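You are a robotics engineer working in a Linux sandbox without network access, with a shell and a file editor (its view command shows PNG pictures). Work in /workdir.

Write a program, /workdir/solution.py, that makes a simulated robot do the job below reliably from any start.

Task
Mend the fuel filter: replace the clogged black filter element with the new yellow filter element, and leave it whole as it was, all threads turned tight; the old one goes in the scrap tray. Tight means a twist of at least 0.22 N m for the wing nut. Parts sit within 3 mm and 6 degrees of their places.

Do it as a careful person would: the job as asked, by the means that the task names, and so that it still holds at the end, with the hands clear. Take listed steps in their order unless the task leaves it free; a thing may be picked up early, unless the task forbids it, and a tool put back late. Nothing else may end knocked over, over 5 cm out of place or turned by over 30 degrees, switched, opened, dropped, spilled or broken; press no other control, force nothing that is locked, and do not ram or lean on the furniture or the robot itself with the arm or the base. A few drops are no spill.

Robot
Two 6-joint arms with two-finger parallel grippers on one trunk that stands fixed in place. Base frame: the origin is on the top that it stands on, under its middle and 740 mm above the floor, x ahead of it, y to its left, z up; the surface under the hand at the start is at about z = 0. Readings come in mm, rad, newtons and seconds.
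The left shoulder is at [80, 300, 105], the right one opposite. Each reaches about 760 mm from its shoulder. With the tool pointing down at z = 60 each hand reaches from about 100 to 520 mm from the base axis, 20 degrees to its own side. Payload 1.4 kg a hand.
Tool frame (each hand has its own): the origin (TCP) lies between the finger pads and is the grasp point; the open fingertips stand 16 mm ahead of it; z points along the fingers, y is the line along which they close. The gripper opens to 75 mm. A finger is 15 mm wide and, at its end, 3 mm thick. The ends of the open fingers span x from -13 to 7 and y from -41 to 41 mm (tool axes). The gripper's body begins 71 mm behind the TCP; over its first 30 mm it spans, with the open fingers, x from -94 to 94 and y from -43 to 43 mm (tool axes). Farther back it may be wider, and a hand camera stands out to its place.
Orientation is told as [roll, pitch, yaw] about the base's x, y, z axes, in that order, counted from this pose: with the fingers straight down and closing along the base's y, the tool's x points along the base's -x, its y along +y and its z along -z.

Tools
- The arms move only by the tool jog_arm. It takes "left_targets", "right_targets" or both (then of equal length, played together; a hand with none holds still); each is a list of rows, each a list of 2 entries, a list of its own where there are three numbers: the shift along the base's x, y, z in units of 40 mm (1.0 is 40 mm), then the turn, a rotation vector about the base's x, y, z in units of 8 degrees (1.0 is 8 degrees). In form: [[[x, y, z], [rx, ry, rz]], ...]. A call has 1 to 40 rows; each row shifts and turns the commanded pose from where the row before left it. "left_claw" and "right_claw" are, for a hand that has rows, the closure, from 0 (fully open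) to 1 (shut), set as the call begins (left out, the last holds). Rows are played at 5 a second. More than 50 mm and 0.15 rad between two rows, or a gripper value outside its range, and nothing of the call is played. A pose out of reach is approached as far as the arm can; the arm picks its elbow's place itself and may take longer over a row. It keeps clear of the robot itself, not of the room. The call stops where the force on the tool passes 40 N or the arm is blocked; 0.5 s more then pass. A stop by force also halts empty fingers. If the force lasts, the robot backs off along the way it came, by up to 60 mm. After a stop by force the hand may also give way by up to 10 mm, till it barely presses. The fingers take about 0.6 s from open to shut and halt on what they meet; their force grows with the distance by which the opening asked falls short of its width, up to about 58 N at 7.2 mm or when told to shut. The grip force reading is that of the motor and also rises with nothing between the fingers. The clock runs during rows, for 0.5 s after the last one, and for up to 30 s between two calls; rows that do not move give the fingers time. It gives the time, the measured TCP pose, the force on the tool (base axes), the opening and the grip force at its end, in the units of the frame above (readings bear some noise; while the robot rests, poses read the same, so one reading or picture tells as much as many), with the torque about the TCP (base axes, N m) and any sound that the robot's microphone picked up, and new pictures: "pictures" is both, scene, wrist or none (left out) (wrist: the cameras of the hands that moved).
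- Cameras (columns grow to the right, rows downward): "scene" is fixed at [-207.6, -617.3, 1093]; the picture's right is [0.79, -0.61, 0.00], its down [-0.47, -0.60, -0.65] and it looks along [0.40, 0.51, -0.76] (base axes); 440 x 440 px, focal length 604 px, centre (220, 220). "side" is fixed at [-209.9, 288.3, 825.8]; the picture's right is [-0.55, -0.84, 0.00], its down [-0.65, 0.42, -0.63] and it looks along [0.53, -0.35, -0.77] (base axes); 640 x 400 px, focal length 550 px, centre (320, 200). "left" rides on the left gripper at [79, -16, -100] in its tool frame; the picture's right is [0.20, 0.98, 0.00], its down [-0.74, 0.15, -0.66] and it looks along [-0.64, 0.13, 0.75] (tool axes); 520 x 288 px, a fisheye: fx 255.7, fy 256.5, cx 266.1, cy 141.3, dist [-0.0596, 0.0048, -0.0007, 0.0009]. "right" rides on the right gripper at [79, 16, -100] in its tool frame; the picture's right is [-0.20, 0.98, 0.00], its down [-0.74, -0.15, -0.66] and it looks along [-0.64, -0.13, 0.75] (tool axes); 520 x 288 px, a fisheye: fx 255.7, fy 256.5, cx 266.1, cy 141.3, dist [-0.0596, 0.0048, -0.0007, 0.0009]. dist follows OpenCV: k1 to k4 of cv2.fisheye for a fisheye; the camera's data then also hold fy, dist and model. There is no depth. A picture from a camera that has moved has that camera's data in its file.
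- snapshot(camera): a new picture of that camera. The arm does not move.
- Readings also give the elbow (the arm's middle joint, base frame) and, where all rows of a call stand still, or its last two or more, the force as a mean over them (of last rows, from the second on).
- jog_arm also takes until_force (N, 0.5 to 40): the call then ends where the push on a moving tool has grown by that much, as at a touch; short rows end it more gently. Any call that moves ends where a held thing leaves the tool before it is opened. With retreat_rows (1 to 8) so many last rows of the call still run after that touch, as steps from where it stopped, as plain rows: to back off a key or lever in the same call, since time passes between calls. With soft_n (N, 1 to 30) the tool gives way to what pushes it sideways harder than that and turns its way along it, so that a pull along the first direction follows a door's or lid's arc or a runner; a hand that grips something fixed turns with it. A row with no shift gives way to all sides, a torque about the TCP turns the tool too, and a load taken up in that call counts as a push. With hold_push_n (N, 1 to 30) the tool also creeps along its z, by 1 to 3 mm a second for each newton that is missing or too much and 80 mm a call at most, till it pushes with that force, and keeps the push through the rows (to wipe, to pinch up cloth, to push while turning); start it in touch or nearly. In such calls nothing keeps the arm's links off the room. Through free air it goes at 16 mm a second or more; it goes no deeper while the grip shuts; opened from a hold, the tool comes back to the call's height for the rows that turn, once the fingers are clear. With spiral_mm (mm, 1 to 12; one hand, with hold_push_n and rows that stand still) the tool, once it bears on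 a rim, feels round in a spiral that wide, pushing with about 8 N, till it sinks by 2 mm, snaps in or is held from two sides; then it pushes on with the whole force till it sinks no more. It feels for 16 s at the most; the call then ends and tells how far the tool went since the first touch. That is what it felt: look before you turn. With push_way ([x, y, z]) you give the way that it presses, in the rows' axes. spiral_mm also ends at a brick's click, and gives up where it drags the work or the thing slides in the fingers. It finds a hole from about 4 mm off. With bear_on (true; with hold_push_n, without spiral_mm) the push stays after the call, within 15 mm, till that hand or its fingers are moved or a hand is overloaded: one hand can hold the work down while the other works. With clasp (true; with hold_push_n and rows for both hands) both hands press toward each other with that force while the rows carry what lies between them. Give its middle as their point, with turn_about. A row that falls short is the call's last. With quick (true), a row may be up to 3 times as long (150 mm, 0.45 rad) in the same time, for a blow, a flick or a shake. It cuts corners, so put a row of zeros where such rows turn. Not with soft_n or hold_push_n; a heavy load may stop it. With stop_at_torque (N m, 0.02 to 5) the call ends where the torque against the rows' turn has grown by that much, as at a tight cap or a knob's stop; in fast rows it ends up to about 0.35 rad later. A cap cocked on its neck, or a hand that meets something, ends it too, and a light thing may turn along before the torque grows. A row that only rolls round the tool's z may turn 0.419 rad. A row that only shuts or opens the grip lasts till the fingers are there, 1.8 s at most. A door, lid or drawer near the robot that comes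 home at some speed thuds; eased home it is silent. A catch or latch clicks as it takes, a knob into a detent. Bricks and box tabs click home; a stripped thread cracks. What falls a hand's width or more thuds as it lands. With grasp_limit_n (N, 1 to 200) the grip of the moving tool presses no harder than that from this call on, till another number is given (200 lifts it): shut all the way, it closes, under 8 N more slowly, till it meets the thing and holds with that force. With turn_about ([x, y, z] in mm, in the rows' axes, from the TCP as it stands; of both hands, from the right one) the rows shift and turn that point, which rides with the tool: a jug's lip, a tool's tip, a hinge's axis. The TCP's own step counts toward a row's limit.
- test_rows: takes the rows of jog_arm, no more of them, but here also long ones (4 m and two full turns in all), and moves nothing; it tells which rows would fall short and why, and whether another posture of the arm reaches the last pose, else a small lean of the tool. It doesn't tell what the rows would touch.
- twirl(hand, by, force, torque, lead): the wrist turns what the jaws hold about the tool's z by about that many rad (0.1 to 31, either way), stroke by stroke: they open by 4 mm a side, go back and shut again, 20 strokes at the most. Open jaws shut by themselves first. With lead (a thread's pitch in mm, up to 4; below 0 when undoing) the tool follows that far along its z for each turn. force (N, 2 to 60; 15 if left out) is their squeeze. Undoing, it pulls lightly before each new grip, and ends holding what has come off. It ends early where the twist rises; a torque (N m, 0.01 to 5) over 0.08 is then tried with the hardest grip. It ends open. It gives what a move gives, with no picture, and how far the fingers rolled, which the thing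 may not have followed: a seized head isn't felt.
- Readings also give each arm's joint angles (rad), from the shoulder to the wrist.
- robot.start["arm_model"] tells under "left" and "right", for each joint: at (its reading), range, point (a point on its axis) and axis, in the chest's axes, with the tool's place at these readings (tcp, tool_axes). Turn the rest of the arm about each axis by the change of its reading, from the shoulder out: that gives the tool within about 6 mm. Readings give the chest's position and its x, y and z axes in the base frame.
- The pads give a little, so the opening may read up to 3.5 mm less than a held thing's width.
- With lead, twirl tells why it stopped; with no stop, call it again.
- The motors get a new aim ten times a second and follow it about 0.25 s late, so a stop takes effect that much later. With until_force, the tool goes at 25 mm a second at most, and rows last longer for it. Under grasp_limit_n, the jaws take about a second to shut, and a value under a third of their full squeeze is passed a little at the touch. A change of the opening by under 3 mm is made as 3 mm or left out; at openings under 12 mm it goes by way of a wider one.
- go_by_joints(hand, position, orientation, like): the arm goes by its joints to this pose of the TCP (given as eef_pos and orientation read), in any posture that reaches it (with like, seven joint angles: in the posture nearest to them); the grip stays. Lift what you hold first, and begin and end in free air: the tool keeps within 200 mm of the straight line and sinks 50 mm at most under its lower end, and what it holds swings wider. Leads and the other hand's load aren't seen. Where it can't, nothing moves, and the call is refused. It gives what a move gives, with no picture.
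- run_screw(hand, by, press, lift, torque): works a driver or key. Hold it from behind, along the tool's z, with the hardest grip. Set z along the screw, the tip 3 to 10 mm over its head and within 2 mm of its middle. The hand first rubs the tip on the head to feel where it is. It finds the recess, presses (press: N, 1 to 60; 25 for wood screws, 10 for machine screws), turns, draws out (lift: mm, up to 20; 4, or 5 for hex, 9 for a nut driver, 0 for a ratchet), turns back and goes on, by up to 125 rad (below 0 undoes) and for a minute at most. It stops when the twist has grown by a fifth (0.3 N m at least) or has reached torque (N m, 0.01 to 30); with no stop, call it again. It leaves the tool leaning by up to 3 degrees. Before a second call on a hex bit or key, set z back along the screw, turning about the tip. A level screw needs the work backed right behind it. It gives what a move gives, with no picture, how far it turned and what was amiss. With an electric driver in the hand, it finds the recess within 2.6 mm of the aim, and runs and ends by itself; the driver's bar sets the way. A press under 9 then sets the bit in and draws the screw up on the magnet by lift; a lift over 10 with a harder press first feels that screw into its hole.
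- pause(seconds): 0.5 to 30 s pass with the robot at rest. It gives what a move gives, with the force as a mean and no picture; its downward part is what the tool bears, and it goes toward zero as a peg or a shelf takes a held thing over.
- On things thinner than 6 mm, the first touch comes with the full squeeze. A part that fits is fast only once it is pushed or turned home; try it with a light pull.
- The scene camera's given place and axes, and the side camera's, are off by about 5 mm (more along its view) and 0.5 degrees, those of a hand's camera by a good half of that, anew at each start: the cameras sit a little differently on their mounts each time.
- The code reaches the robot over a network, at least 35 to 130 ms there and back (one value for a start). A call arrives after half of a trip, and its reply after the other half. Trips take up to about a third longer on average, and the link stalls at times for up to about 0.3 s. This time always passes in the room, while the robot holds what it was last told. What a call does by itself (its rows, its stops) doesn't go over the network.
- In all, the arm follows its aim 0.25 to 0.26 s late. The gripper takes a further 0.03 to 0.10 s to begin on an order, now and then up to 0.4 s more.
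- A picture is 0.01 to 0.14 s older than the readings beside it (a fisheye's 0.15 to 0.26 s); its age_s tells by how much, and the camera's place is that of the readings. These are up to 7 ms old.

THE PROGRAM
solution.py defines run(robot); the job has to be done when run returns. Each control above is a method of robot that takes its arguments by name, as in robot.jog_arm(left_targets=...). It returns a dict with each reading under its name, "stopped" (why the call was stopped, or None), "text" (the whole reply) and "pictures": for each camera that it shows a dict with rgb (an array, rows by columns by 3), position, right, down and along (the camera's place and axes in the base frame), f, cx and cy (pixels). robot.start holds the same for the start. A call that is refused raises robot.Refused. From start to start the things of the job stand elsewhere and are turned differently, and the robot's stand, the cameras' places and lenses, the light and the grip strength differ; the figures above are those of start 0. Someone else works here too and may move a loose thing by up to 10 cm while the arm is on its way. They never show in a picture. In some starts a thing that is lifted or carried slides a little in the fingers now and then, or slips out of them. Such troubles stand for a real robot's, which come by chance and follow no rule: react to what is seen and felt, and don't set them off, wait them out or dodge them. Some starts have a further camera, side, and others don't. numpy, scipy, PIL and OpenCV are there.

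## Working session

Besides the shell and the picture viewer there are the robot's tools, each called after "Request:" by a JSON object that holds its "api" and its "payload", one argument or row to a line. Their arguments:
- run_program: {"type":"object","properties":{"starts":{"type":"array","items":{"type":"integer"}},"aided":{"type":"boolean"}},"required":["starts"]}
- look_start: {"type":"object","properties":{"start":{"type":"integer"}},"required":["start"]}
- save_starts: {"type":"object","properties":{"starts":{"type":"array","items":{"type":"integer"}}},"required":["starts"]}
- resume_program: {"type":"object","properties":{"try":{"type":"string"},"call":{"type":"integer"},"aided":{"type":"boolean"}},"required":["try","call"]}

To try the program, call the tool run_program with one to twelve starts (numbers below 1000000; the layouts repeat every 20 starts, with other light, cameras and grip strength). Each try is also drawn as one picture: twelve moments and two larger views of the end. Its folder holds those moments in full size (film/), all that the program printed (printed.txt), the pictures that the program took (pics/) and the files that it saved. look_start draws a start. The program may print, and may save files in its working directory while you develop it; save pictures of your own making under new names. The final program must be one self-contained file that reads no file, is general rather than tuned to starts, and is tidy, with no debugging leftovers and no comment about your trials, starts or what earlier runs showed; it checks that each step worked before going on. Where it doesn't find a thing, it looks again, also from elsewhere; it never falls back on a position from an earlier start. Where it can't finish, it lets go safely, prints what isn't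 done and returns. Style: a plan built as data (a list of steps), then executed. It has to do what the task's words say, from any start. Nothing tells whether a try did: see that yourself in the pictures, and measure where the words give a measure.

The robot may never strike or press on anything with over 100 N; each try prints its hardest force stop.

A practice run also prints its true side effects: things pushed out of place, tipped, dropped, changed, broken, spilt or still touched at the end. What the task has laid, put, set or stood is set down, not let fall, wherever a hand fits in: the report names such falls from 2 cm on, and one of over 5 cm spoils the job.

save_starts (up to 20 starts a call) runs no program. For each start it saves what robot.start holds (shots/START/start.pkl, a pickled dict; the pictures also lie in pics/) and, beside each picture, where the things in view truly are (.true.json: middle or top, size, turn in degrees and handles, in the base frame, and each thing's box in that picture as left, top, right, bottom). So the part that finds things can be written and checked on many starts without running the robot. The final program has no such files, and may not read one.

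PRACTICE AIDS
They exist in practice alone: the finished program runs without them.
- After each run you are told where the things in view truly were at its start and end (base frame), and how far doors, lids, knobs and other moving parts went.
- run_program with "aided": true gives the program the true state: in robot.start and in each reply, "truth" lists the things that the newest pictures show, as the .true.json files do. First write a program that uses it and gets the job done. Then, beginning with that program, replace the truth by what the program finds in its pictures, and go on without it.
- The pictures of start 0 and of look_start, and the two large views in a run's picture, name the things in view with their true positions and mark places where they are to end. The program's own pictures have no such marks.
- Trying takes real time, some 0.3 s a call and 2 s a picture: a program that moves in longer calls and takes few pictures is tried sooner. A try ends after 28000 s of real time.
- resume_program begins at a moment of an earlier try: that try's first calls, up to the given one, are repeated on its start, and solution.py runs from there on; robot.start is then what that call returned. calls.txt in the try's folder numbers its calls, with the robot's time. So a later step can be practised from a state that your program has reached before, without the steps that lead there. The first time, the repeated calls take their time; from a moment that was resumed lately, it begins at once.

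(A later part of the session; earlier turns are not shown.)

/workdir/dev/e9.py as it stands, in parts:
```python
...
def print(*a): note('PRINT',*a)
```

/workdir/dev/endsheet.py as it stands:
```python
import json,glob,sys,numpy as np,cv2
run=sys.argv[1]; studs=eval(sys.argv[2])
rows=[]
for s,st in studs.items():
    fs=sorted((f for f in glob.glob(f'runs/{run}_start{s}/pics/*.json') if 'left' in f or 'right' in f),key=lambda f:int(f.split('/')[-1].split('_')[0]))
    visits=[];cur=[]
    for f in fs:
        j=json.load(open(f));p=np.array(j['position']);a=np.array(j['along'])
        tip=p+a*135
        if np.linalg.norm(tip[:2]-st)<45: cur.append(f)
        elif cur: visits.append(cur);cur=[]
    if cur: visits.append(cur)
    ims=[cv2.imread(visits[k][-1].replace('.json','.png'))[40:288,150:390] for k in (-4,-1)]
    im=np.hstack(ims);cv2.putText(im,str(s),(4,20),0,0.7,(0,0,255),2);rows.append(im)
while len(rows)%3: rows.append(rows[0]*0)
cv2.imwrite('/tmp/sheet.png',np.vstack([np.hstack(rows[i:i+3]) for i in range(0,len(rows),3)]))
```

Request:
{"api": "run_program", "payload": {
  "starts": [143,144,145,146,147,148,149,150,151,152,153,154]
}}

```text
start 143: the program ran to its end; ended at 1351 s after 676 calls; force stops 0; side effects: none; picture: runs/044_start143/film.png
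truly, at the start (base frame, mm): yellow filter element middle [389.0, 5.0, 25.0], turned -119.0 degrees; filter lid middle [258.0, 49.0, 73.0], turned -92.0 degrees; nylon sealing washer middle [258.0, 49.0, 105.0], turned -92.0 degrees; wing nut middle [258.0, 49.0, 120.0], turned -92.0 degrees; scrap top [242.0, -98.0, 4.0], turned -89.0 degrees; delivery valve middle [323.0, -277.0, 23.0], turned -92.0 degrees; copper washer middle [320.0, -329.0, 21.0], turned -92.0 degrees; pump barrel middle [325.0, -221.0, 36.0], turned -92.0 degrees; valve spring middle [318.0, -379.0, 22.0], turned -92.0 degrees; delivery valve middle [278.0, -275.0, 23.0], turned -92.0 degrees; copper washer middle [276.0, -327.0, 21.0], turned -92.0 degrees; pump barrel middle [280.0, -219.0, 36.0], turned -92.0 degrees; valve spring middle [273.0, -377.0, 22.0], turned -92.0 degrees; parts board middle [254.0, -296.0, 22.0], turned -92.0 degrees; delivery valve middle [233.0, -273.0, 23.0], turned -92.0 degrees; copper washer middle [231.0, -325.0, 21.0], turned -92.0 degrees
truly, at the end (base frame, mm): yellow filter element middle [259.0, 50.0, 43.0], turned -105.0 degrees; filter lid middle [259.0, 49.0, 73.0], turned -90.0 degrees; nylon sealing washer middle [258.0, 50.0, 105.0], turned -91.0 degrees; wing nut middle [258.0, 49.0, 120.0], turned 125.0 degrees; clogged black filter element middle [240.0, -98.0, 29.0], turned -106.0 degrees; scrap top [242.0, -98.0, 4.0], turned -89.0 degrees; copper washer middle [276.0, -327.0, 21.0], turned -92.0 degrees; valve spring middle [273.0, -377.0, 22.0], turned -92.0 degrees; copper washer middle [231.0, -325.0, 21.0], turned -92.0 degrees; copper washer middle [320.0, -329.0, 21.0], turned -92.0 degrees; valve spring middle [229.0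, -375.0, 22.0], turned -92.0 degrees; valve spring middle [318.0, -379.0, 22.0], turned -92.0 degrees; delivery valve middle [278.0, -275.0, 23.0], turned -92.0 degrees; delivery valve middle [233.0, -273.0, 23.0], turned -92.0 degrees; parts board middle [254.0, -296.0, 22.0], turned -92.0 degrees; delivery valve middle [323.0, -277.0, 23.0], turned -92.0 degrees
Done: the filter has its new element, the wing nut is tight, the old element is in the scrap tray.

start 144: the program ran to its end; ended at 1427 s after 741 calls; force stops 0; side effects: none; picture: runs/044_start144/film.png
truly, at the start (base frame, mm): yellow filter element middle [110.0, 72.0, 25.0], turned 169.0 degrees; filter lid middle [245.0, -82.0, 73.0], turned -83.0 degrees; nylon sealing washer middle [245.0, -82.0, 105.0], turned -83.0 degrees; wing nut middle [245.0, -82.0, 120.0], turned -83.0 degrees; scrap top [244.0, -248.0, 4.0], turned -81.0 degrees; pump barrel middle [353.0, -339.0, 36.0], turned -83.0 degrees; pump barrel middle [308.0, -344.0, 36.0], turned -83.0 degrees; delivery valve middle [359.0, -394.0, 23.0], turned -83.0 degrees; pump barrel middle [263.0, -349.0, 36.0], turned -83.0 degrees; delivery valve middle [314.0, -399.0, 23.0], turned -83.0 degrees; copper washer middle [365.0, -446.0, 21.0], turned -83.0 degrees; parts board middle [295.0, -424.0, 22.0], turned -83.0 degrees; scrap tray middle [244.0, -248.0, 15.0], turned -81.0 degrees; delivery valve middle [270.0, -405.0, 23.0], turned -83.0 degrees; copper washer middle [320.0, -451.0, 21.0], turned -83.0 degrees; pump barrel middle [219.0, -354.0, 36.0], turned -83.0 degrees
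truly, at the end (base frame, mm): yellow filter element middle [245.0, -81.0, 43.0], turned 170.0 degrees; element spring middle [245.0, -82.0, 76.0], turned -83.0 degrees; filter lid middle [245.0, -82.0, 73.0], turned -93.0 degrees; nylon sealing washer middle [245.0, -81.0, 105.0], turned -102.0 degrees; wing nut middle [245.0, -82.0, 120.0], turned 49.0 degrees; clogged black filter element middle [241.0, -247.0, 29.0], turned -120.0 degrees; scrap top [244.0, -248.0, 4.0], turned -81.0 degrees; pump barrel middle [263.0, -349.0, 36.0], turned -83.0 degrees; pump barrel middle [308.0, -344.0, 36.0], turned -83.0 degrees; pump barrel middle [219.0, -354.0, 36.0], turned -83.0 degrees; pump barrel middle [353.0, -339.0, 36.0], turned -83.0 degrees; delivery valve middle [270.0, -405.0, 23.0], turned -83.0 degrees; delivery valve middle [314.0, -399.0, 23.0], turned -83.0 degrees; parts board middle [295.0, -424.0, 22.0], turned -83.0 degrees; delivery valve middle [225.0, -410.0, 23.0], turned -83.0 degrees; delivery valve middle [359.0, -394.0, 23.0], turned -83.0 degrees
Trouble in 'lay the lid aside': a part slipped out of the fingers
Done: the filter has its new element, the wing nut is tight, the old element is in the scrap tray.

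start 145: the program ran to its end; ended at 1345 s after 699 calls; force stops 0; side effects: none; picture: runs/044_start145/film.png
truly, at the start (base frame, mm): yellow filter element middle [145.0, 44.0, 25.0], turned -151.0 degrees; filter lid middle [290.0, 14.0, 73.0], turned -89.0 degrees; nylon sealing washer middle [290.0, 14.0, 105.0], turned -89.0 degrees; wing nut middle [290.0, 14.0, 120.0], turned -89.0 degrees; scrap top [229.0, -117.0, 4.0], turned -98.0 degrees; pump barrel middle [371.0, -252.0, 36.0], turned -89.0 degrees; delivery valve middle [372.0, -308.0, 23.0], turned -89.0 degrees; pump barrel middle [326.0, -253.0, 36.0], turned -89.0 degrees; copper washer middle [373.0, -360.0, 21.0], turned -89.0 degrees; delivery valve middle [327.0, -309.0, 23.0], turned -89.0 degrees; copper washer middle [328.0, -361.0, 21.0], turned -89.0 degrees; parts board middle [305.0, -331.0, 22.0], turned -89.0 degrees; pump barrel middle [281.0, -253.0, 36.0], turned -89.0 degrees; delivery valve middle [282.0, -309.0, 23.0], turned -89.0 degrees; valve spring middle [373.0, -410.0, 22.0], turned -89.0 degrees; copper washer middle [283.0, -361.0, 21.0], turned -89.0 degrees
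truly, at the end (base frame, mm): element spring middle [289.0, 14.0, 76.0], turned -75.0 degrees; filter lid middle [289.0, 14.0, 73.0], turned -90.0 degrees; nylon sealing washer middle [290.0, 14.0, 105.0], turned -89.0 degrees; wing nut middle [290.0, 14.0, 120.0], turned -55.0 degrees; clogged black filter element middle [231.0, -114.0, 29.0], turned -106.0 degrees; scrap top [229.0, -117.0, 4.0], turned -98.0 degrees; copper washer middle [283.0, -361.0, 21.0], turned -89.0 degrees; copper washer middle [238.0, -362.0, 21.0], turned -89.0 degrees; delivery valve middle [282.0, -309.0, 23.0], turned -89.0 degrees; delivery valve middle [237.0, -310.0, 23.0], turned -89.0 degrees; pump barrel middle [281.0, -253.0, 36.0], turned -89.0 degrees; copper washer middle [328.0, -361.0, 21.0], turned -89.0 degrees; pump barrel middle [236.0, -254.0, 36.0], turned -89.0 degrees; valve spring middle [283.0, -411.0, 22.0], turned -89.0 degrees; parts board middle [305.0, -331.0, 22.0], turned -89.0 degrees; delivery valve middle [327.0, -309.0, 23.0], turned -89.0 degrees
Done: the filter has its new element, the wing nut is tight, the old element is in the scrap tray.

start 146: the program ran to its end; ended at 1339 s after 666 calls; force stops 0; side effects: none; picture: runs/044_start146/film.png
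truly, at the start (base frame, mm): yellow filter element middle [124.0, 116.0, 25.0], turned -52.0 degrees; filter lid middle [244.0, 32.0, 73.0], turned -84.0 degrees; nylon sealing washer middle [244.0, 32.0, 105.0], turned -84.0 degrees; wing nut middle [244.0, 32.0, 120.0], turned -84.0 degrees; scrap top [268.0, -111.0, 4.0], turned -90.0 degrees; delivery valve middle [357.0, -281.0, 23.0], turned -84.0 degrees; copper washer middle [363.0, -332.0, 21.0], turned -84.0 degrees; pump barrel middle [351.0, -225.0, 36.0], turned -84.0 degrees; delivery valve middle [312.0, -286.0, 23.0], turned -84.0 degrees; copper washer middle [318.0, -337.0, 21.0], turned -84.0 degrees; valve spring middle [369.0, -382.0, 22.0], turned -84.0 degrees; pump barrel middle [306.0, -230.0, 36.0], turned -84.0 degrees; parts board middle [293.0, -310.0, 22.0], turned -84.0 degrees; valve spring middle [324.0, -387.0, 22.0], turned -84.0 degrees; delivery valve middle [268.0, -291.0, 23.0], turned -84.0 degrees; copper washer middle [274.0, -342.0, 21.0], turned -84.0 degrees
truly, at the end (base frame, mm): yellow filter element middle [245.0, 31.0, 43.0], turned -36.0 degrees; filter lid middle [244.0, 32.0, 73.0], turned -84.0 degrees; nylon sealing washer middle [244.0, 32.0, 105.0], turned -85.0 degrees; wing nut middle [244.0, 32.0, 120.0], turned -59.0 degrees; clogged black filter element middle [264.0, -109.0, 29.0], turned -102.0 degrees; scrap top [268.0, -111.0, 4.0], turned -90.0 degrees; copper washer middle [274.0, -342.0, 21.0], turned -84.0 degrees; copper washer middle [229.0, -347.0, 21.0], turned -84.0 degrees; copper washer middle [318.0, -337.0, 21.0], turned -84.0 degrees; delivery valve middle [268.0, -291.0, 23.0], turned -84.0 degrees; valve spring middle [279.0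, -392.0, 22.0], turned -84.0 degrees; delivery valve middle [223.0, -296.0, 23.0], turned -84.0 degrees; valve spring middle [234.0, -397.0, 22.0], turned -84.0 degrees; delivery valve middle [312.0, -286.0, 23.0], turned -84.0 degrees; parts board middle [293.0, -310.0, 22.0], turned -84.0 degrees; valve spring middle [324.0, -387.0, 22.0], turned -84.0 degrees
Done: the filter has its new element, the wing nut is tight, the old element is in the scrap tray.

start 147: the program ran to its end; ended at 1356 s after 706 calls; force stops 0; side effects: none; picture: runs/044_start147/film.png
truly, at the start (base frame, mm): yellow filter element middle [223.0, 350.0, 25.0], turned 173.0 degrees; filter lid middle [292.0, 132.0, 73.0], turned -95.0 degrees; nylon sealing washer middle [292.0, 132.0, 105.0], turned -95.0 degrees; wing nut middle [292.0, 132.0, 120.0], turned -95.0 degrees; scrap top [193.0, 5.0, 4.0], turned -125.0 degrees; valve spring middle [329.0, -298.0, 22.0], turned -95.0 degrees; copper washer middle [333.0, -248.0, 21.0], turned -95.0 degrees; valve spring middle [284.0, -294.0, 22.0], turned -95.0 degrees; delivery valve middle [338.0, -197.0, 23.0], turned -95.0 degrees; copper washer middle [289.0, -244.0, 21.0], turned -95.0 degrees; delivery valve middle [294.0, -192.0, 23.0], turned -95.0 degrees; pump barrel middle [344.0, -141.0, 36.0], turned -95.0 degrees; fuel filter leaflet middle [575.0, 220.0, 133.0], turned -105.0 degrees; valve spring middle [239.0, -290.0, 22.0], turned -95.0 degrees; copper washer middle [244.0, -240.0, 21.0], turned -95.0 degrees; parts board middle [269.0, -212.0, 22.0], turned -95.0 degrees
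truly, at the end (base frame, mm): filter lid middle [291.0, 133.0, 73.0], turned -102.0 degrees; nylon sealing washer middle [291.0, 133.0, 105.0], turned -96.0 degrees; wing nut middle [292.0, 132.0, 120.0], turned -42.0 degrees; clogged black filter element middle [194.0, 5.0, 29.0], turned -125.0 degrees; scrap top [193.0, 5.0, 4.0], turned -125.0 degrees; valve spring middle [284.0, -294.0, 22.0], turned -95.0 degrees; valve spring middle [239.0, -290.0, 22.0], turned -95.0 degrees; valve spring middle [329.0, -298.0, 22.0], turned -95.0 degrees; valve spring middle [194.0, -285.0, 22.0], turned -95.0 degrees; copper washer middle [289.0, -244.0, 21.0], turned -95.0 degrees; copper washer middle [244.0, -240.0, 21.0], turned -95.0 degrees; copper washer middle [333.0, -248.0, 21.0], turned -95.0 degrees; valve holder middle [162.0, -393.0, 24.0], turned -95.0 degrees; copper washer middle [199.0, -236.0, 21.0], turned -95.0 degrees; delivery valve middle [294.0, -192.0, 23.0], turned -95.0 degrees; delivery valve middle [249.0, -188.0, 23.0], turned -95.0 degrees
Done: the filter has its new element, the wing nut is tight, the old element is in the scrap tray.

start 148: the program ran to its end; ended at 1369 s after 678 calls; force stops 0; side effects: none; picture: runs/044_start148/film.png
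truly, at the start (base frame, mm): yellow filter element middle [235.0, 188.0, 25.0], turned 96.0 degrees; filter lid middle [281.0, 28.0, 73.0], turned -97.0 degrees; nylon sealing washer middle [281.0, 28.0, 105.0], turned -97.0 degrees; wing nut middle [281.0, 28.0, 120.0], turned -97.0 degrees; scrap top [301.0, -118.0, 4.0], turned -73.0 degrees; pump barrel middle [326.0, -246.0, 36.0], turned -97.0 degrees; delivery valve middle [319.0, -302.0, 23.0], turned -97.0 degrees; copper washer middle [313.0, -353.0, 21.0], turned -97.0 degrees; pump barrel middle [281.0, -241.0, 36.0], turned -97.0 degrees; delivery valve middle [274.0, -296.0, 23.0], turned -97.0 degrees; valve spring middle [307.0, -403.0, 22.0], turned -97.0 degrees; copper washer middle [268.0, -348.0, 21.0], turned -97.0 degrees; parts board middle [249.0, -315.0, 22.0], turned -97.0 degrees; pump barrel middle [236.0, -235.0, 36.0], turned -97.0 degrees; valve spring middle [262.0, -398.0, 22.0], turned -97.0 degrees; delivery valve middle [230.0, -291.0, 23.0], turned -97.0 degrees
truly, at the end (base frame, mm): filter lid middle [280.0, 28.0, 73.0], turned -97.0 degrees; nylon sealing washer middle [280.0, 29.0, 105.0], turned -83.0 degrees; wing nut middle [281.0, 28.0, 120.0], turned -55.0 degrees; clogged black filter element middle [300.0, -119.0, 29.0], turned -115.0 degrees; scrap top [301.0, -118.0, 4.0], turned -73.0 degrees; copper washer middle [268.0, -348.0, 21.0], turned -97.0 degrees; copper washer middle [313.0, -353.0, 21.0], turned -97.0 degrees; copper washer middle [223.0, -343.0, 21.0], turned -97.0 degrees; delivery valve middle [274.0, -296.0, 23.0], turned -97.0 degrees; valve spring middle [262.0, -398.0, 22.0], turned -97.0 degrees; delivery valve middle [319.0, -302.0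, 23.0], turned -97.0 degrees; valve spring middle [307.0, -403.0, 22.0], turned -97.0 degrees; delivery valve middle [230.0, -291.0, 23.0], turned -97.0 degrees; parts board middle [249.0, -315.0, 22.0], turned -97.0 degrees; valve spring middle [217.0, -392.0, 22.0], turned -97.0 degrees; pump barrel middle [281.0, -241.0, 36.0], turned -97.0 degrees
Done: the filter has its new element, the wing nut is tight, the old element is in the scrap tray.

start 149: the program ran to its end; ended at 1370 s after 709 calls; force stops 0; side effects: none; picture: runs/044_start149/film.png
truly, at the start (base frame, mm): yellow filter element middle [125.0, 80.0, 25.0], turned -7.0 degrees; filter lid middle [263.0, 34.0, 73.0], turned -95.0 degrees; nylon sealing washer middle [263.0, 34.0, 105.0], turned -95.0 degrees; wing nut middle [263.0, 34.0, 120.0], turned -95.0 degrees; scrap top [153.0, -99.0, 4.0], turned -104.0 degrees; pump barrel middle [316.0, -239.0, 36.0], turned -95.0 degrees; delivery valve middle [311.0, -295.0, 23.0], turned -95.0 degrees; copper washer middle [306.0, -346.0, 21.0], turned -95.0 degrees; pump barrel middle [271.0, -235.0, 36.0], turned -95.0 degrees; delivery valve middle [266.0, -291.0, 23.0], turned -95.0 degrees; valve spring middle [301.0, -396.0, 22.0], turned -95.0 degrees; copper washer middle [261.0, -342.0, 21.0], turned -95.0 degrees; parts board middle [241.0, -310.0, 22.0], turned -95.0 degrees; valve spring middle [257.0, -392.0, 22.0], turned -95.0 degrees; pump barrel middle [226.0, -231.0, 36.0], turned -95.0 degrees; delivery valve middle [221.0, -287.0, 23.0], turned -95.0 degrees
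truly, at the end (base frame, mm): yellow filter element middle [262.0, 33.0, 43.0], turned 13.0 degrees; filter lid middle [262.0, 34.0, 73.0], turned -92.0 degrees; nylon sealing washer middle [262.0, 34.0, 105.0], turned -95.0 degrees; wing nut middle [263.0, 34.0, 120.0], turned 118.0 degrees; clogged black filter element middle [152.0, -99.0, 29.0], turned -121.0 degrees; scrap top [153.0, -99.0, 4.0], turned -104.0 degrees; copper washer middle [261.0, -342.0, 21.0], turned -95.0 degrees; copper washer middle [306.0, -346.0, 21.0], turned -95.0 degrees; valve spring middle [257.0, -392.0, 22.0], turned -95.0 degrees; copper washer middle [216.0, -338.0, 21.0], turned -95.0 degrees; valve spring middle [301.0, -396.0, 22.0], turned -95.0 degrees; delivery valve middle [266.0, -291.0, 23.0], turned -95.0 degrees; delivery valve middle [311.0, -295.0, 23.0], turned -95.0 degrees; valve spring middle [212.0, -388.0, 22.0], turned -95.0 degrees; parts board middle [241.0, -310.0, 22.0], turned -95.0 degrees; delivery valve middle [221.0, -287.0, 23.0], turned -95.0 degrees
Trouble in 'lay the lid aside': a part slipped out of the fingers
Done: the filter has its new element, the wing nut is tight, the old element is in the scrap tray.

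start 150: the program ran to its end; ended at 1377 s after 765 calls; force stops 0; side effects: none; picture: runs/044_start150/film.png
truly, at the start (base frame, mm): yellow filter element middle [272.0, 119.0, 25.0], turned 54.0 degrees; filter lid middle [217.0, 25.0, 73.0], turned -90.0 degrees; nylon sealing washer middle [217.0, 26.0, 105.0], turned -90.0 degrees; wing nut middle [217.0, 25.0, 120.0], turned -90.0 degrees; pump barrel middle [292.0, -242.0, 36.0], turned -90.0 degrees; delivery valve middle [292.0, -298.0, 23.0], turned -90.0 degrees; copper washer middle [292.0, -350.0, 21.0], turned -90.0 degrees; valve spring middle [291.0, -400.0, 22.0], turned -90.0 degrees; pump barrel middle [247.0, -242.0, 36.0], turned -90.0 degrees; delivery valve middle [247.0, -298.0, 23.0], turned -90.0 degrees; copper washer middle [247.0, -350.0, 21.0], turned -90.0 degrees; parts board middle [224.0, -320.0, 22.0], turned -90.0 degrees; valve spring middle [246.0, -400.0, 22.0], turned -90.0 degrees; pump barrel middle [202.0, -241.0, 36.0], turned -90.0 degrees; delivery valve middle [202.0, -297.0, 23.0], turned -90.0 degrees; copper washer middle [202.0, -349.0, 21.0], turned -90.0 degrees
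truly, at the end (base frame, mm): filter lid middle [216.0, 25.0, 73.0], turned -94.0 degrees; nylon sealing washer middle [216.0, 26.0, 105.0], turned -93.0 degrees; wing nut middle [217.0, 25.0, 120.0], turned -61.0 degrees; clogged black filter element middle [241.0, -117.0, 29.0], turned -109.0 degrees; scrap top [240.0, -116.0, 4.0], turned -86.0 degrees; copper washer middle [292.0, -350.0, 21.0], turned -90.0 degrees; copper washer middle [247.0, -350.0, 21.0], turned -90.0 degrees; delivery valve middle [292.0, -298.0, 23.0], turned -90.0 degrees; valve spring middle [291.0, -400.0, 22.0], turned -90.0 degrees; delivery valve middle [247.0, -298.0, 23.0], turned -90.0 degrees; pump barrel middle [292.0, -242.0, 36.0], turned -90.0 degrees; valve spring middle [246.0, -400.0, 22.0], turned -90.0 degrees; pump barrel middle [247.0, -242.0, 36.0], turned -90.0 degrees; copper washer middle [202.0, -349.0, 21.0], turned -90.0 degrees; parts board middle [224.0, -320.0, 22.0], turned -90.0 degrees; delivery valve middle [202.0, -297.0, 23.0], turned -90.0 degrees
Done: the filter has its new element, the wing nut is tight, the old element is in the scrap tray.

start 151: the program ran to its end; ended at 1506 s after 805 calls; force stops 0; side effects: none; picture: runs/044_start151/film.png
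truly, at the start (base frame, mm): yellow filter element middle [284.0, 160.0, 25.0], turned -119.0 degrees; filter lid middle [290.0, -50.0, 73.0], turned -88.0 degrees; nylon sealing washer middle [290.0, -50.0, 105.0], turned -88.0 degrees; wing nut middle [290.0, -50.0, 120.0], turned -88.0 degrees; scrap top [382.0, -183.0, 4.0], turned -76.0 degrees; pump barrel middle [376.0, -315.0, 36.0], turned -88.0 degrees; pump barrel middle [331.0, -316.0, 36.0], turned -88.0 degrees; delivery valve middle [377.0, -371.0, 23.0], turned -88.0 degrees; pump barrel middle [286.0, -317.0, 36.0], turned -88.0 degrees; delivery valve middle [332.0, -372.0, 23.0], turned -88.0 degrees; parts board middle [310.0, -395.0, 22.0], turned -88.0 degrees; copper washer middle [379.0, -423.0, 21.0], turned -88.0 degrees; scrap tray middle [382.0, -183.0, 15.0], turned -76.0 degrees; delivery valve middle [287.0, -373.0, 23.0], turned -88.0 degrees; copper washer middle [334.0, -424.0, 21.0], turned -88.0 degrees; pump barrel middle [241.0, -319.0, 36.0], turned -88.0 degrees
truly, at the end (base frame, mm): yellow filter element middle [290.0, -49.0, 43.0], turned -139.0 degrees; element spring middle [290.0, -49.0, 76.0], turned -81.0 degrees; filter lid middle [291.0, -50.0, 73.0], turned -143.0 degrees; nylon sealing washer middle [290.0, -50.0, 105.0], turned -90.0 degrees; wing nut middle [290.0, -50.0, 120.0], turned -134.0 degrees; clogged black filter element middle [380.0, -181.0, 29.0], turned -117.0 degrees; scrap top [382.0, -183.0, 4.0], turned -76.0 degrees; pump barrel middle [286.0, -317.0, 36.0], turned -88.0 degrees; pump barrel middle [241.0, -319.0, 36.0], turned -88.0 degrees; pump barrel middle [331.0, -316.0, 36.0], turned -88.0 degrees; delivery valve middle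 [287.0, -373.0, 23.0], turned -88.0 degrees; delivery valve middle [242.0, -375.0, 23.0], turned -88.0 degrees; delivery valve middle [332.0, -372.0, 23.0], turned -88.0 degrees; parts board middle [310.0, -395.0, 22.0], turned -88.0 degrees; pump barrel middle [376.0, -315.0, 36.0], turned -88.0 degrees; copper washer middle [289.0, -425.0, 21.0], turned -88.0 degrees
Trouble in 'lay the lid aside': a part slipped out of the fingers
Trouble in 'put the old element in the scrap tray': a part slipped out of the fingers
Trouble in 'put the old element in the scrap tray': a part slipped out of the fingers
Trouble in 'put the lid on the stud': a part slipped out of the fingers
Done: the filter has its new element, the wing nut is tight, the old element is in the scrap tray.

start 152: the program ran to its end; ended at 1300 s after 667 calls; force stops 0; side effects: none; picture: runs/044_start152/film.png
truly, at the start (base frame, mm): yellow filter element middle [326.0, 47.0, 25.0], turned 29.0 degrees; filter lid middle [276.0, -72.0, 73.0], turned -85.0 degrees; nylon sealing washer middle [276.0, -72.0, 105.0], turned -85.0 degrees; wing nut middle [276.0, -72.0, 120.0], turned -85.0 degrees; scrap top [323.0, -223.0, 4.0], turned -98.0 degrees; pump barrel middle [375.0, -332.0, 36.0], turned -85.0 degrees; pump barrel middle [330.0, -335.0, 36.0], turned -85.0 degrees; delivery valve middle [380.0, -388.0, 23.0], turned -85.0 degrees; pump barrel middle [286.0, -339.0, 36.0], turned -85.0 degrees; delivery valve middle [335.0, -391.0, 23.0], turned -85.0 degrees; scrap tray middle [323.0, -223.0, 15.0], turned -98.0 degrees; parts board middle [314.0, -415.0, 22.0], turned -85.0 degrees; copper washer middle [384.0, -439.0, 21.0], turned -85.0 degrees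; delivery valve middle [290.0, -395.0, 23.0], turned -85.0 degrees; pump barrel middle [241.0, -343.0, 36.0], turned -85.0 degrees; copper washer middle [339.0, -443.0, 21.0], turned -85.0 degrees
truly, at the end (base frame, mm): filter lid middle [276.0, -72.0, 73.0], turned -86.0 degrees; nylon sealing washer middle [275.0, -72.0, 105.0], turned -85.0 degrees; wing nut middle [276.0, -72.0, 120.0], turned -136.0 degrees; clogged black filter element middle [320.0, -222.0, 29.0], turned -115.0 degrees; scrap top [323.0, -223.0, 4.0], turned -98.0 degrees; pump barrel middle [241.0, -343.0, 36.0], turned -85.0 degrees; pump barrel middle [286.0, -339.0, 36.0], turned -85.0 degrees; pump barrel middle [330.0, -335.0, 36.0], turned -85.0 degrees; delivery valve middle [245.0, -399.0, 23.0], turned -85.0 degrees; delivery valve middle [290.0, -395.0, 23.0], turned -85.0 degrees; parts board middle [314.0, -415.0, 22.0], turned -85.0 degrees; delivery valve middle [335.0, -391.0, 23.0], turned -85.0 degrees; pump barrel middle [375.0, -332.0, 36.0], turned -85.0 degrees; copper washer middle [250.0, -450.0, 21.0], turned -85.0 degrees; copper washer middle [294.0, -447.0, 21.0], turned -85.0 degrees; delivery valve middle [380.0, -388.0, 23.0], turned -85.0 degrees
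Done: the filter has its new element, the wing nut is tight, the old element is in the scrap tray.

start 153: the program ran to its end; ended at 1309 s after 658 calls; force stops 0; side effects: none; picture: runs/044_start153/film.png
truly, at the start (base frame, mm): yellow filter element middle [129.0, 107.0, 25.0], turned 172.0 degrees; filter lid middle [253.0, -38.0, 73.0], turned -94.0 degrees; nylon sealing washer middle [253.0, -38.0, 105.0], turned -94.0 degrees; wing nut middle [253.0, -38.0, 120.0], turned -94.0 degrees; scrap top [227.0, -181.0, 4.0], turned -88.0 degrees; pump barrel middle [312.0, -309.0, 36.0], turned -94.0 degrees; pump barrel middle [267.0, -306.0, 36.0], turned -94.0 degrees; pump barrel middle [222.0, -303.0, 36.0], turned -94.0 degrees; delivery valve middle [308.0, -365.0, 23.0], turned -94.0 degrees; delivery valve middle [263.0, -362.0, 23.0], turned -94.0 degrees; parts board middle [239.0, -382.0, 22.0], turned -94.0 degrees; delivery valve middle [218.0, -359.0, 23.0], turned -94.0 degrees; pump barrel middle [177.0, -300.0, 36.0], turned -94.0 degrees; copper washer middle [305.0, -417.0, 21.0], turned -94.0 degrees; copper washer middle [260.0, -414.0, 21.0], turned -94.0 degrees; delivery valve middle [174.0, -356.0, 23.0], turned -94.0 degrees
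truly, at the end (base frame, mm): yellow filter element middle [253.0, -39.0, 43.0], turned 145.0 degrees; filter lid middle [253.0, -37.0, 73.0], turned -96.0 degrees; nylon sealing washer middle [253.0, -38.0, 105.0], turned -97.0 degrees; wing nut middle [253.0, -38.0, 120.0], turned -126.0 degrees; clogged black filter element middle [224.0, -181.0, 29.0], turned -111.0 degrees; scrap top [227.0, -181.0, 4.0], turned -88.0 degrees; pump barrel middle [267.0, -306.0, 36.0], turned -94.0 degrees; pump barrel middle [312.0, -309.0, 36.0], turned -94.0 degrees; pump barrel middle [222.0, -303.0, 36.0], turned -94.0 degrees; delivery valve middle [263.0, -362.0, 23.0], turned -94.0 degrees; delivery valve middle [308.0, -365.0, 23.0], turned -94.0 degrees; delivery valve middle [218.0, -359.0, 23.0], turned -94.0 degrees; parts board middle [239.0, -382.0, 22.0], turned -94.0 degrees; copper washer middle [260.0, -414.0, 21.0], turned -94.0 degrees; pump barrel middle [177.0, -300.0, 36.0], turned -94.0 degrees; copper washer middle [305.0, -417.0, 21.0], turned -94.0 degrees
Done: the filter has its new element, the wing nut is tight, the old element is in the scrap tray.

start 154: the program ran to its end; ended at 1381 s after 682 calls; force stops 0; side effects: none; picture: runs/044_start154/film.png
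truly, at the start (base frame, mm): yellow filter element middle [210.0, 104.0, 25.0], turned -9.0 degrees; filter lid middle [248.0, -84.0, 73.0], turned -85.0 degrees; nylon sealing washer middle [248.0, -84.0, 105.0], turned -85.0 degrees; wing nut middle [248.0, -84.0, 120.0], turned -85.0 degrees; scrap top [184.0, -230.0, 4.0], turned -94.0 degrees; pump barrel middle [347.0, -344.0, 36.0], turned -85.0 degrees; pump barrel middle [302.0, -348.0, 36.0], turned -85.0 degrees; delivery valve middle [351.0, -400.0, 23.0], turned -85.0 degrees; pump barrel middle [257.0, -351.0, 36.0], turned -85.0 degrees; delivery valve middle [306.0, -403.0, 23.0], turned -85.0 degrees; copper washer middle [355.0, -452.0, 21.0], turned -85.0 degrees; parts board middle [286.0, -427.0, 22.0], turned -85.0 degrees; delivery valve middle [262.0, -407.0, 23.0], turned -85.0 degrees; copper washer middle [311.0, -455.0, 21.0], turned -85.0 degrees; pump barrel middle [212.0, -355.0, 36.0], turned -85.0 degrees; valve spring middle [359.0, -501.0, 22.0], turned -85.0 degrees
truly, at the end (base frame, mm): yellow filter element middle [250.0, -84.0, 43.0], turned -29.0 degrees; filter lid middle [248.0, -83.0, 73.0], turned -85.0 degrees; nylon sealing washer middle [249.0, -84.0, 105.0], turned -63.0 degrees; wing nut middle [248.0, -84.0, 120.0], turned -131.0 degrees; clogged black filter element middle [186.0, -229.0, 29.0], turned -36.0 degrees; scrap top [184.0, -230.0, 4.0], turned -94.0 degrees; pump barrel middle [257.0, -351.0, 36.0], turned -85.0 degrees; pump barrel middle [302.0, -348.0, 36.0], turned -85.0 degrees; pump barrel middle [212.0, -355.0, 36.0], turned -85.0 degrees; pump barrel middle [347.0, -344.0, 36.0], turned -85.0 degrees; delivery valve middle [262.0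, -407.0, 23.0], turned -85.0 degrees; delivery valve middle [306.0, -403.0, 23.0], turned -85.0 degrees; parts board middle [286.0, -427.0, 22.0], turned -85.0 degrees; delivery valve middle [217.0, -410.0, 23.0], turned -85.0 degrees; delivery valve middle [351.0, -400.0, 23.0], turned -85.0 degrees; copper washer middle [266.0, -459.0, 21.0], turned -85.0 degrees
Done: the filter has its new element, the wing nut is tight, the old element is in the scrap tray.
```

```bash
cd /workdir && python dev/endsheet.py 044 "{143:(258,49),144:(245,-82),145:(290,14),146:(244,32),147:(292,132),148:(281,28),149:(263,34),150:(217,25),151:(290,-50),152:(276,-72),153:(253,-38),154:(248,-84)}" && python - <<'E'
import cv2,numpy as np,glob
fs=sorted(f for f in glob.glob('runs/044_start151/pics/*.png') if 'left' in f or 'right' in f)
fs=[f for f in fs if 235<int(f.split('/')[-1][:3])<700]
print(len(fs))
ims=[]
for f in fs:
    im=cv2.imread(f)[0:230,140:400];im=cv2.resize(im,(156,138),interpolation=cv2.INTER_AREA);im=(255*(im/255.)**.75).astype(np.uint8)
    cv2.putText(im,f.split('/')[-1][:5],(2,12),0,0.4,(0,0,255),1);ims.append(im)
while len(ims)%10: ims.append(ims[0]*0)
cv2.imwrite('/tmp/s.png',np.vstack([np.hstack(ims[i:i+10]) for i in range(0,len(ims),10)]))
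E
```

```text
60
```

View /tmp/sheet.png

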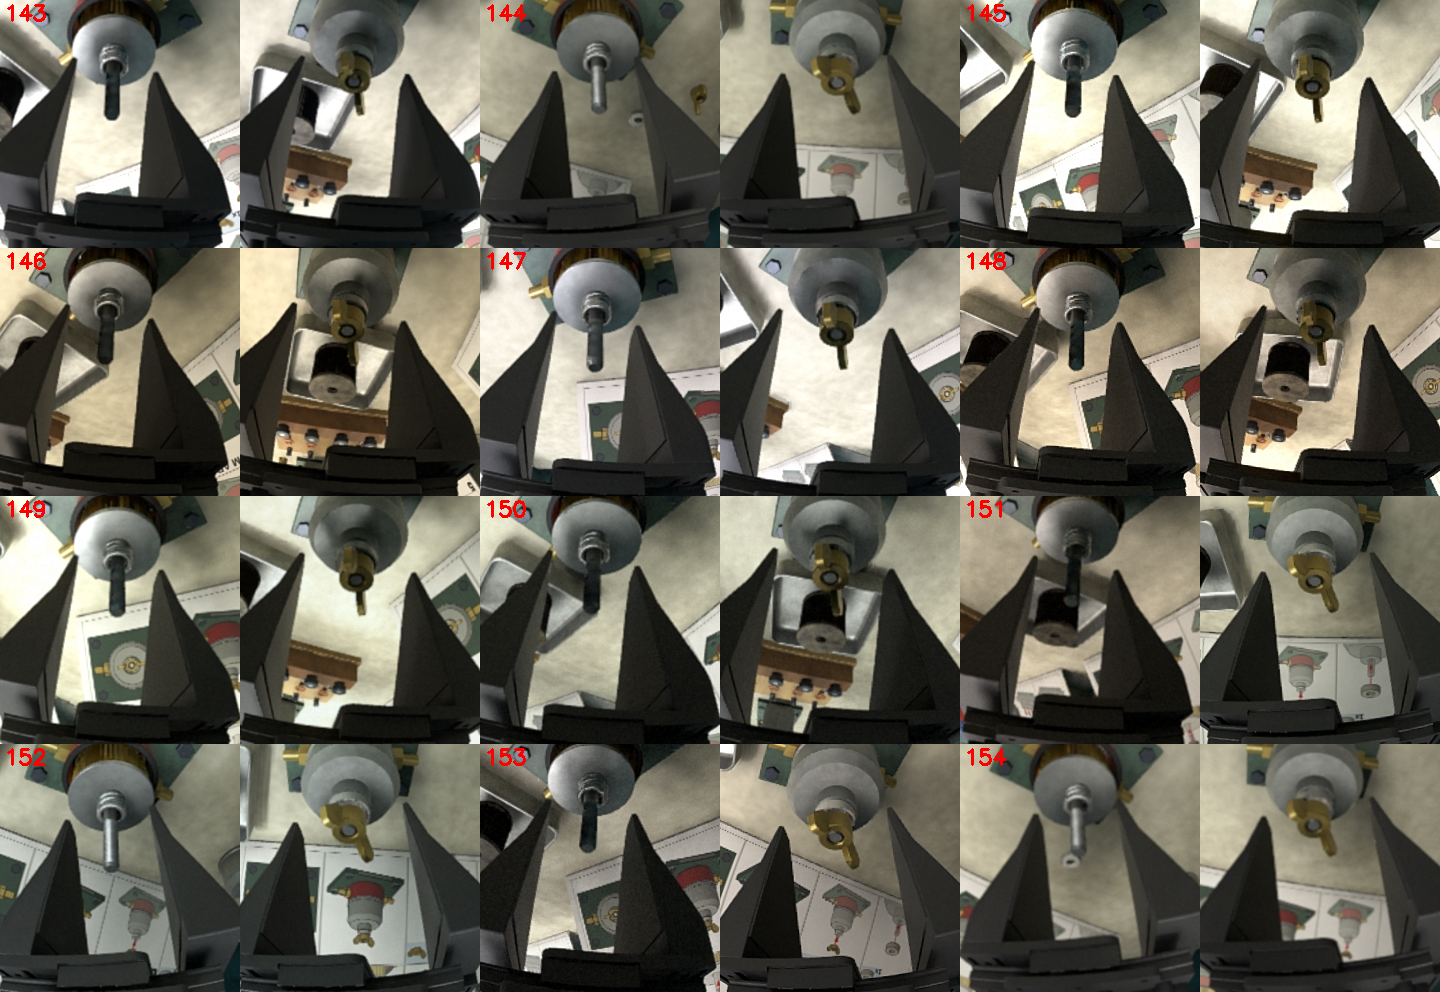

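View /tmp/s.png

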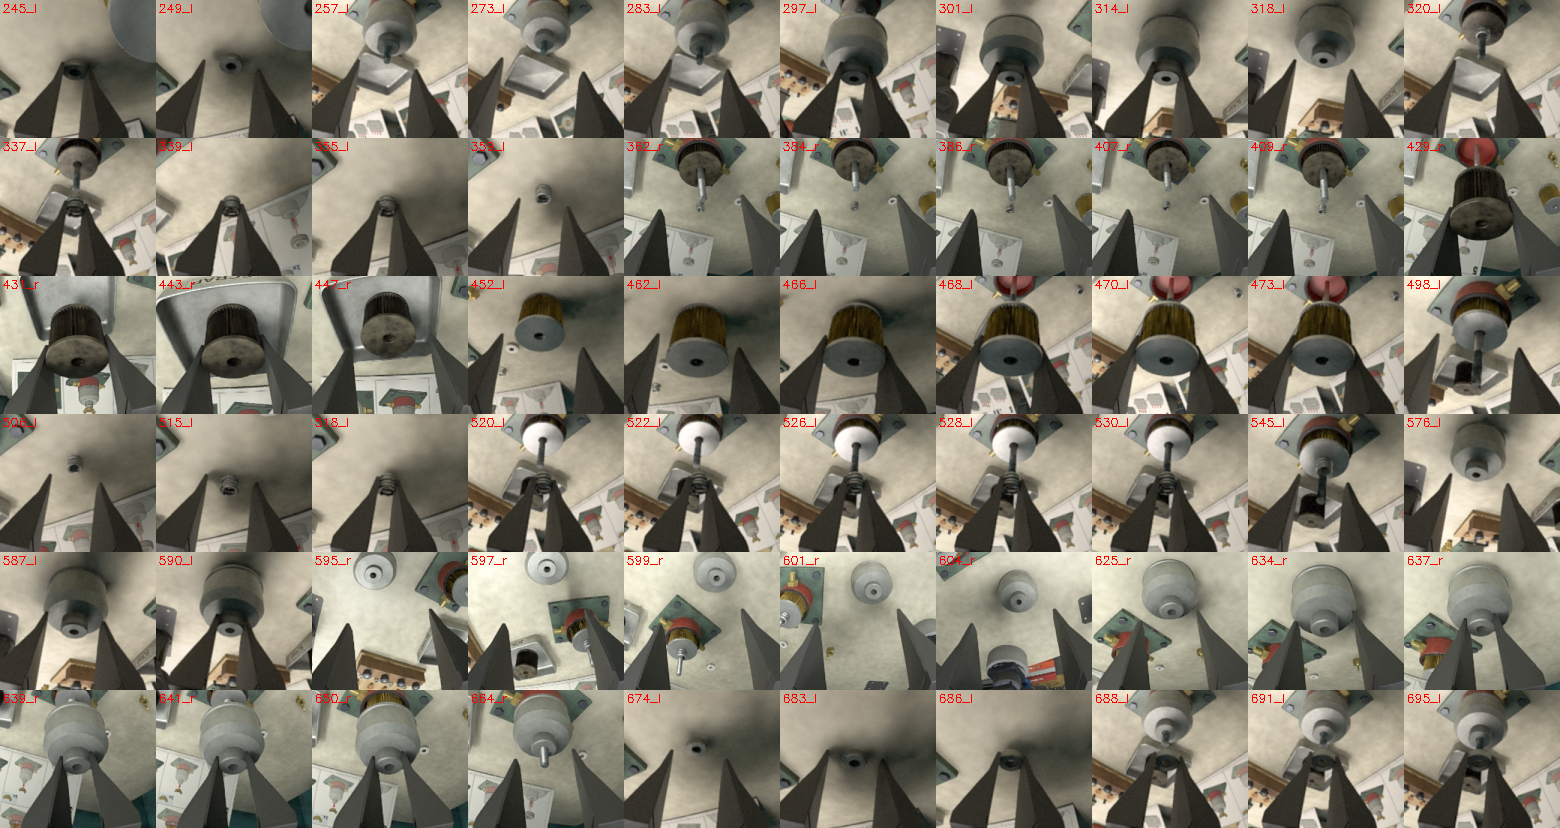

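```bash
cd /workdir && cmp solution.py runs/044_start154/solution.py && echo "same file as tested"; grep -n -i "truth\|note(\|#D\|pickle\|imwrite" solution.py; grep -n "print(" solution.py
```

```text
same file as tested
1792:            print(f"Trouble in '{step.words}': {trouble}")
1803:            print("Not done:", "; ".join(left.words for left in PLAN[number:]))
1805:    print("Done: the filter has its new element, the wing nut is tight, the old element is in the scrap tray.")
```

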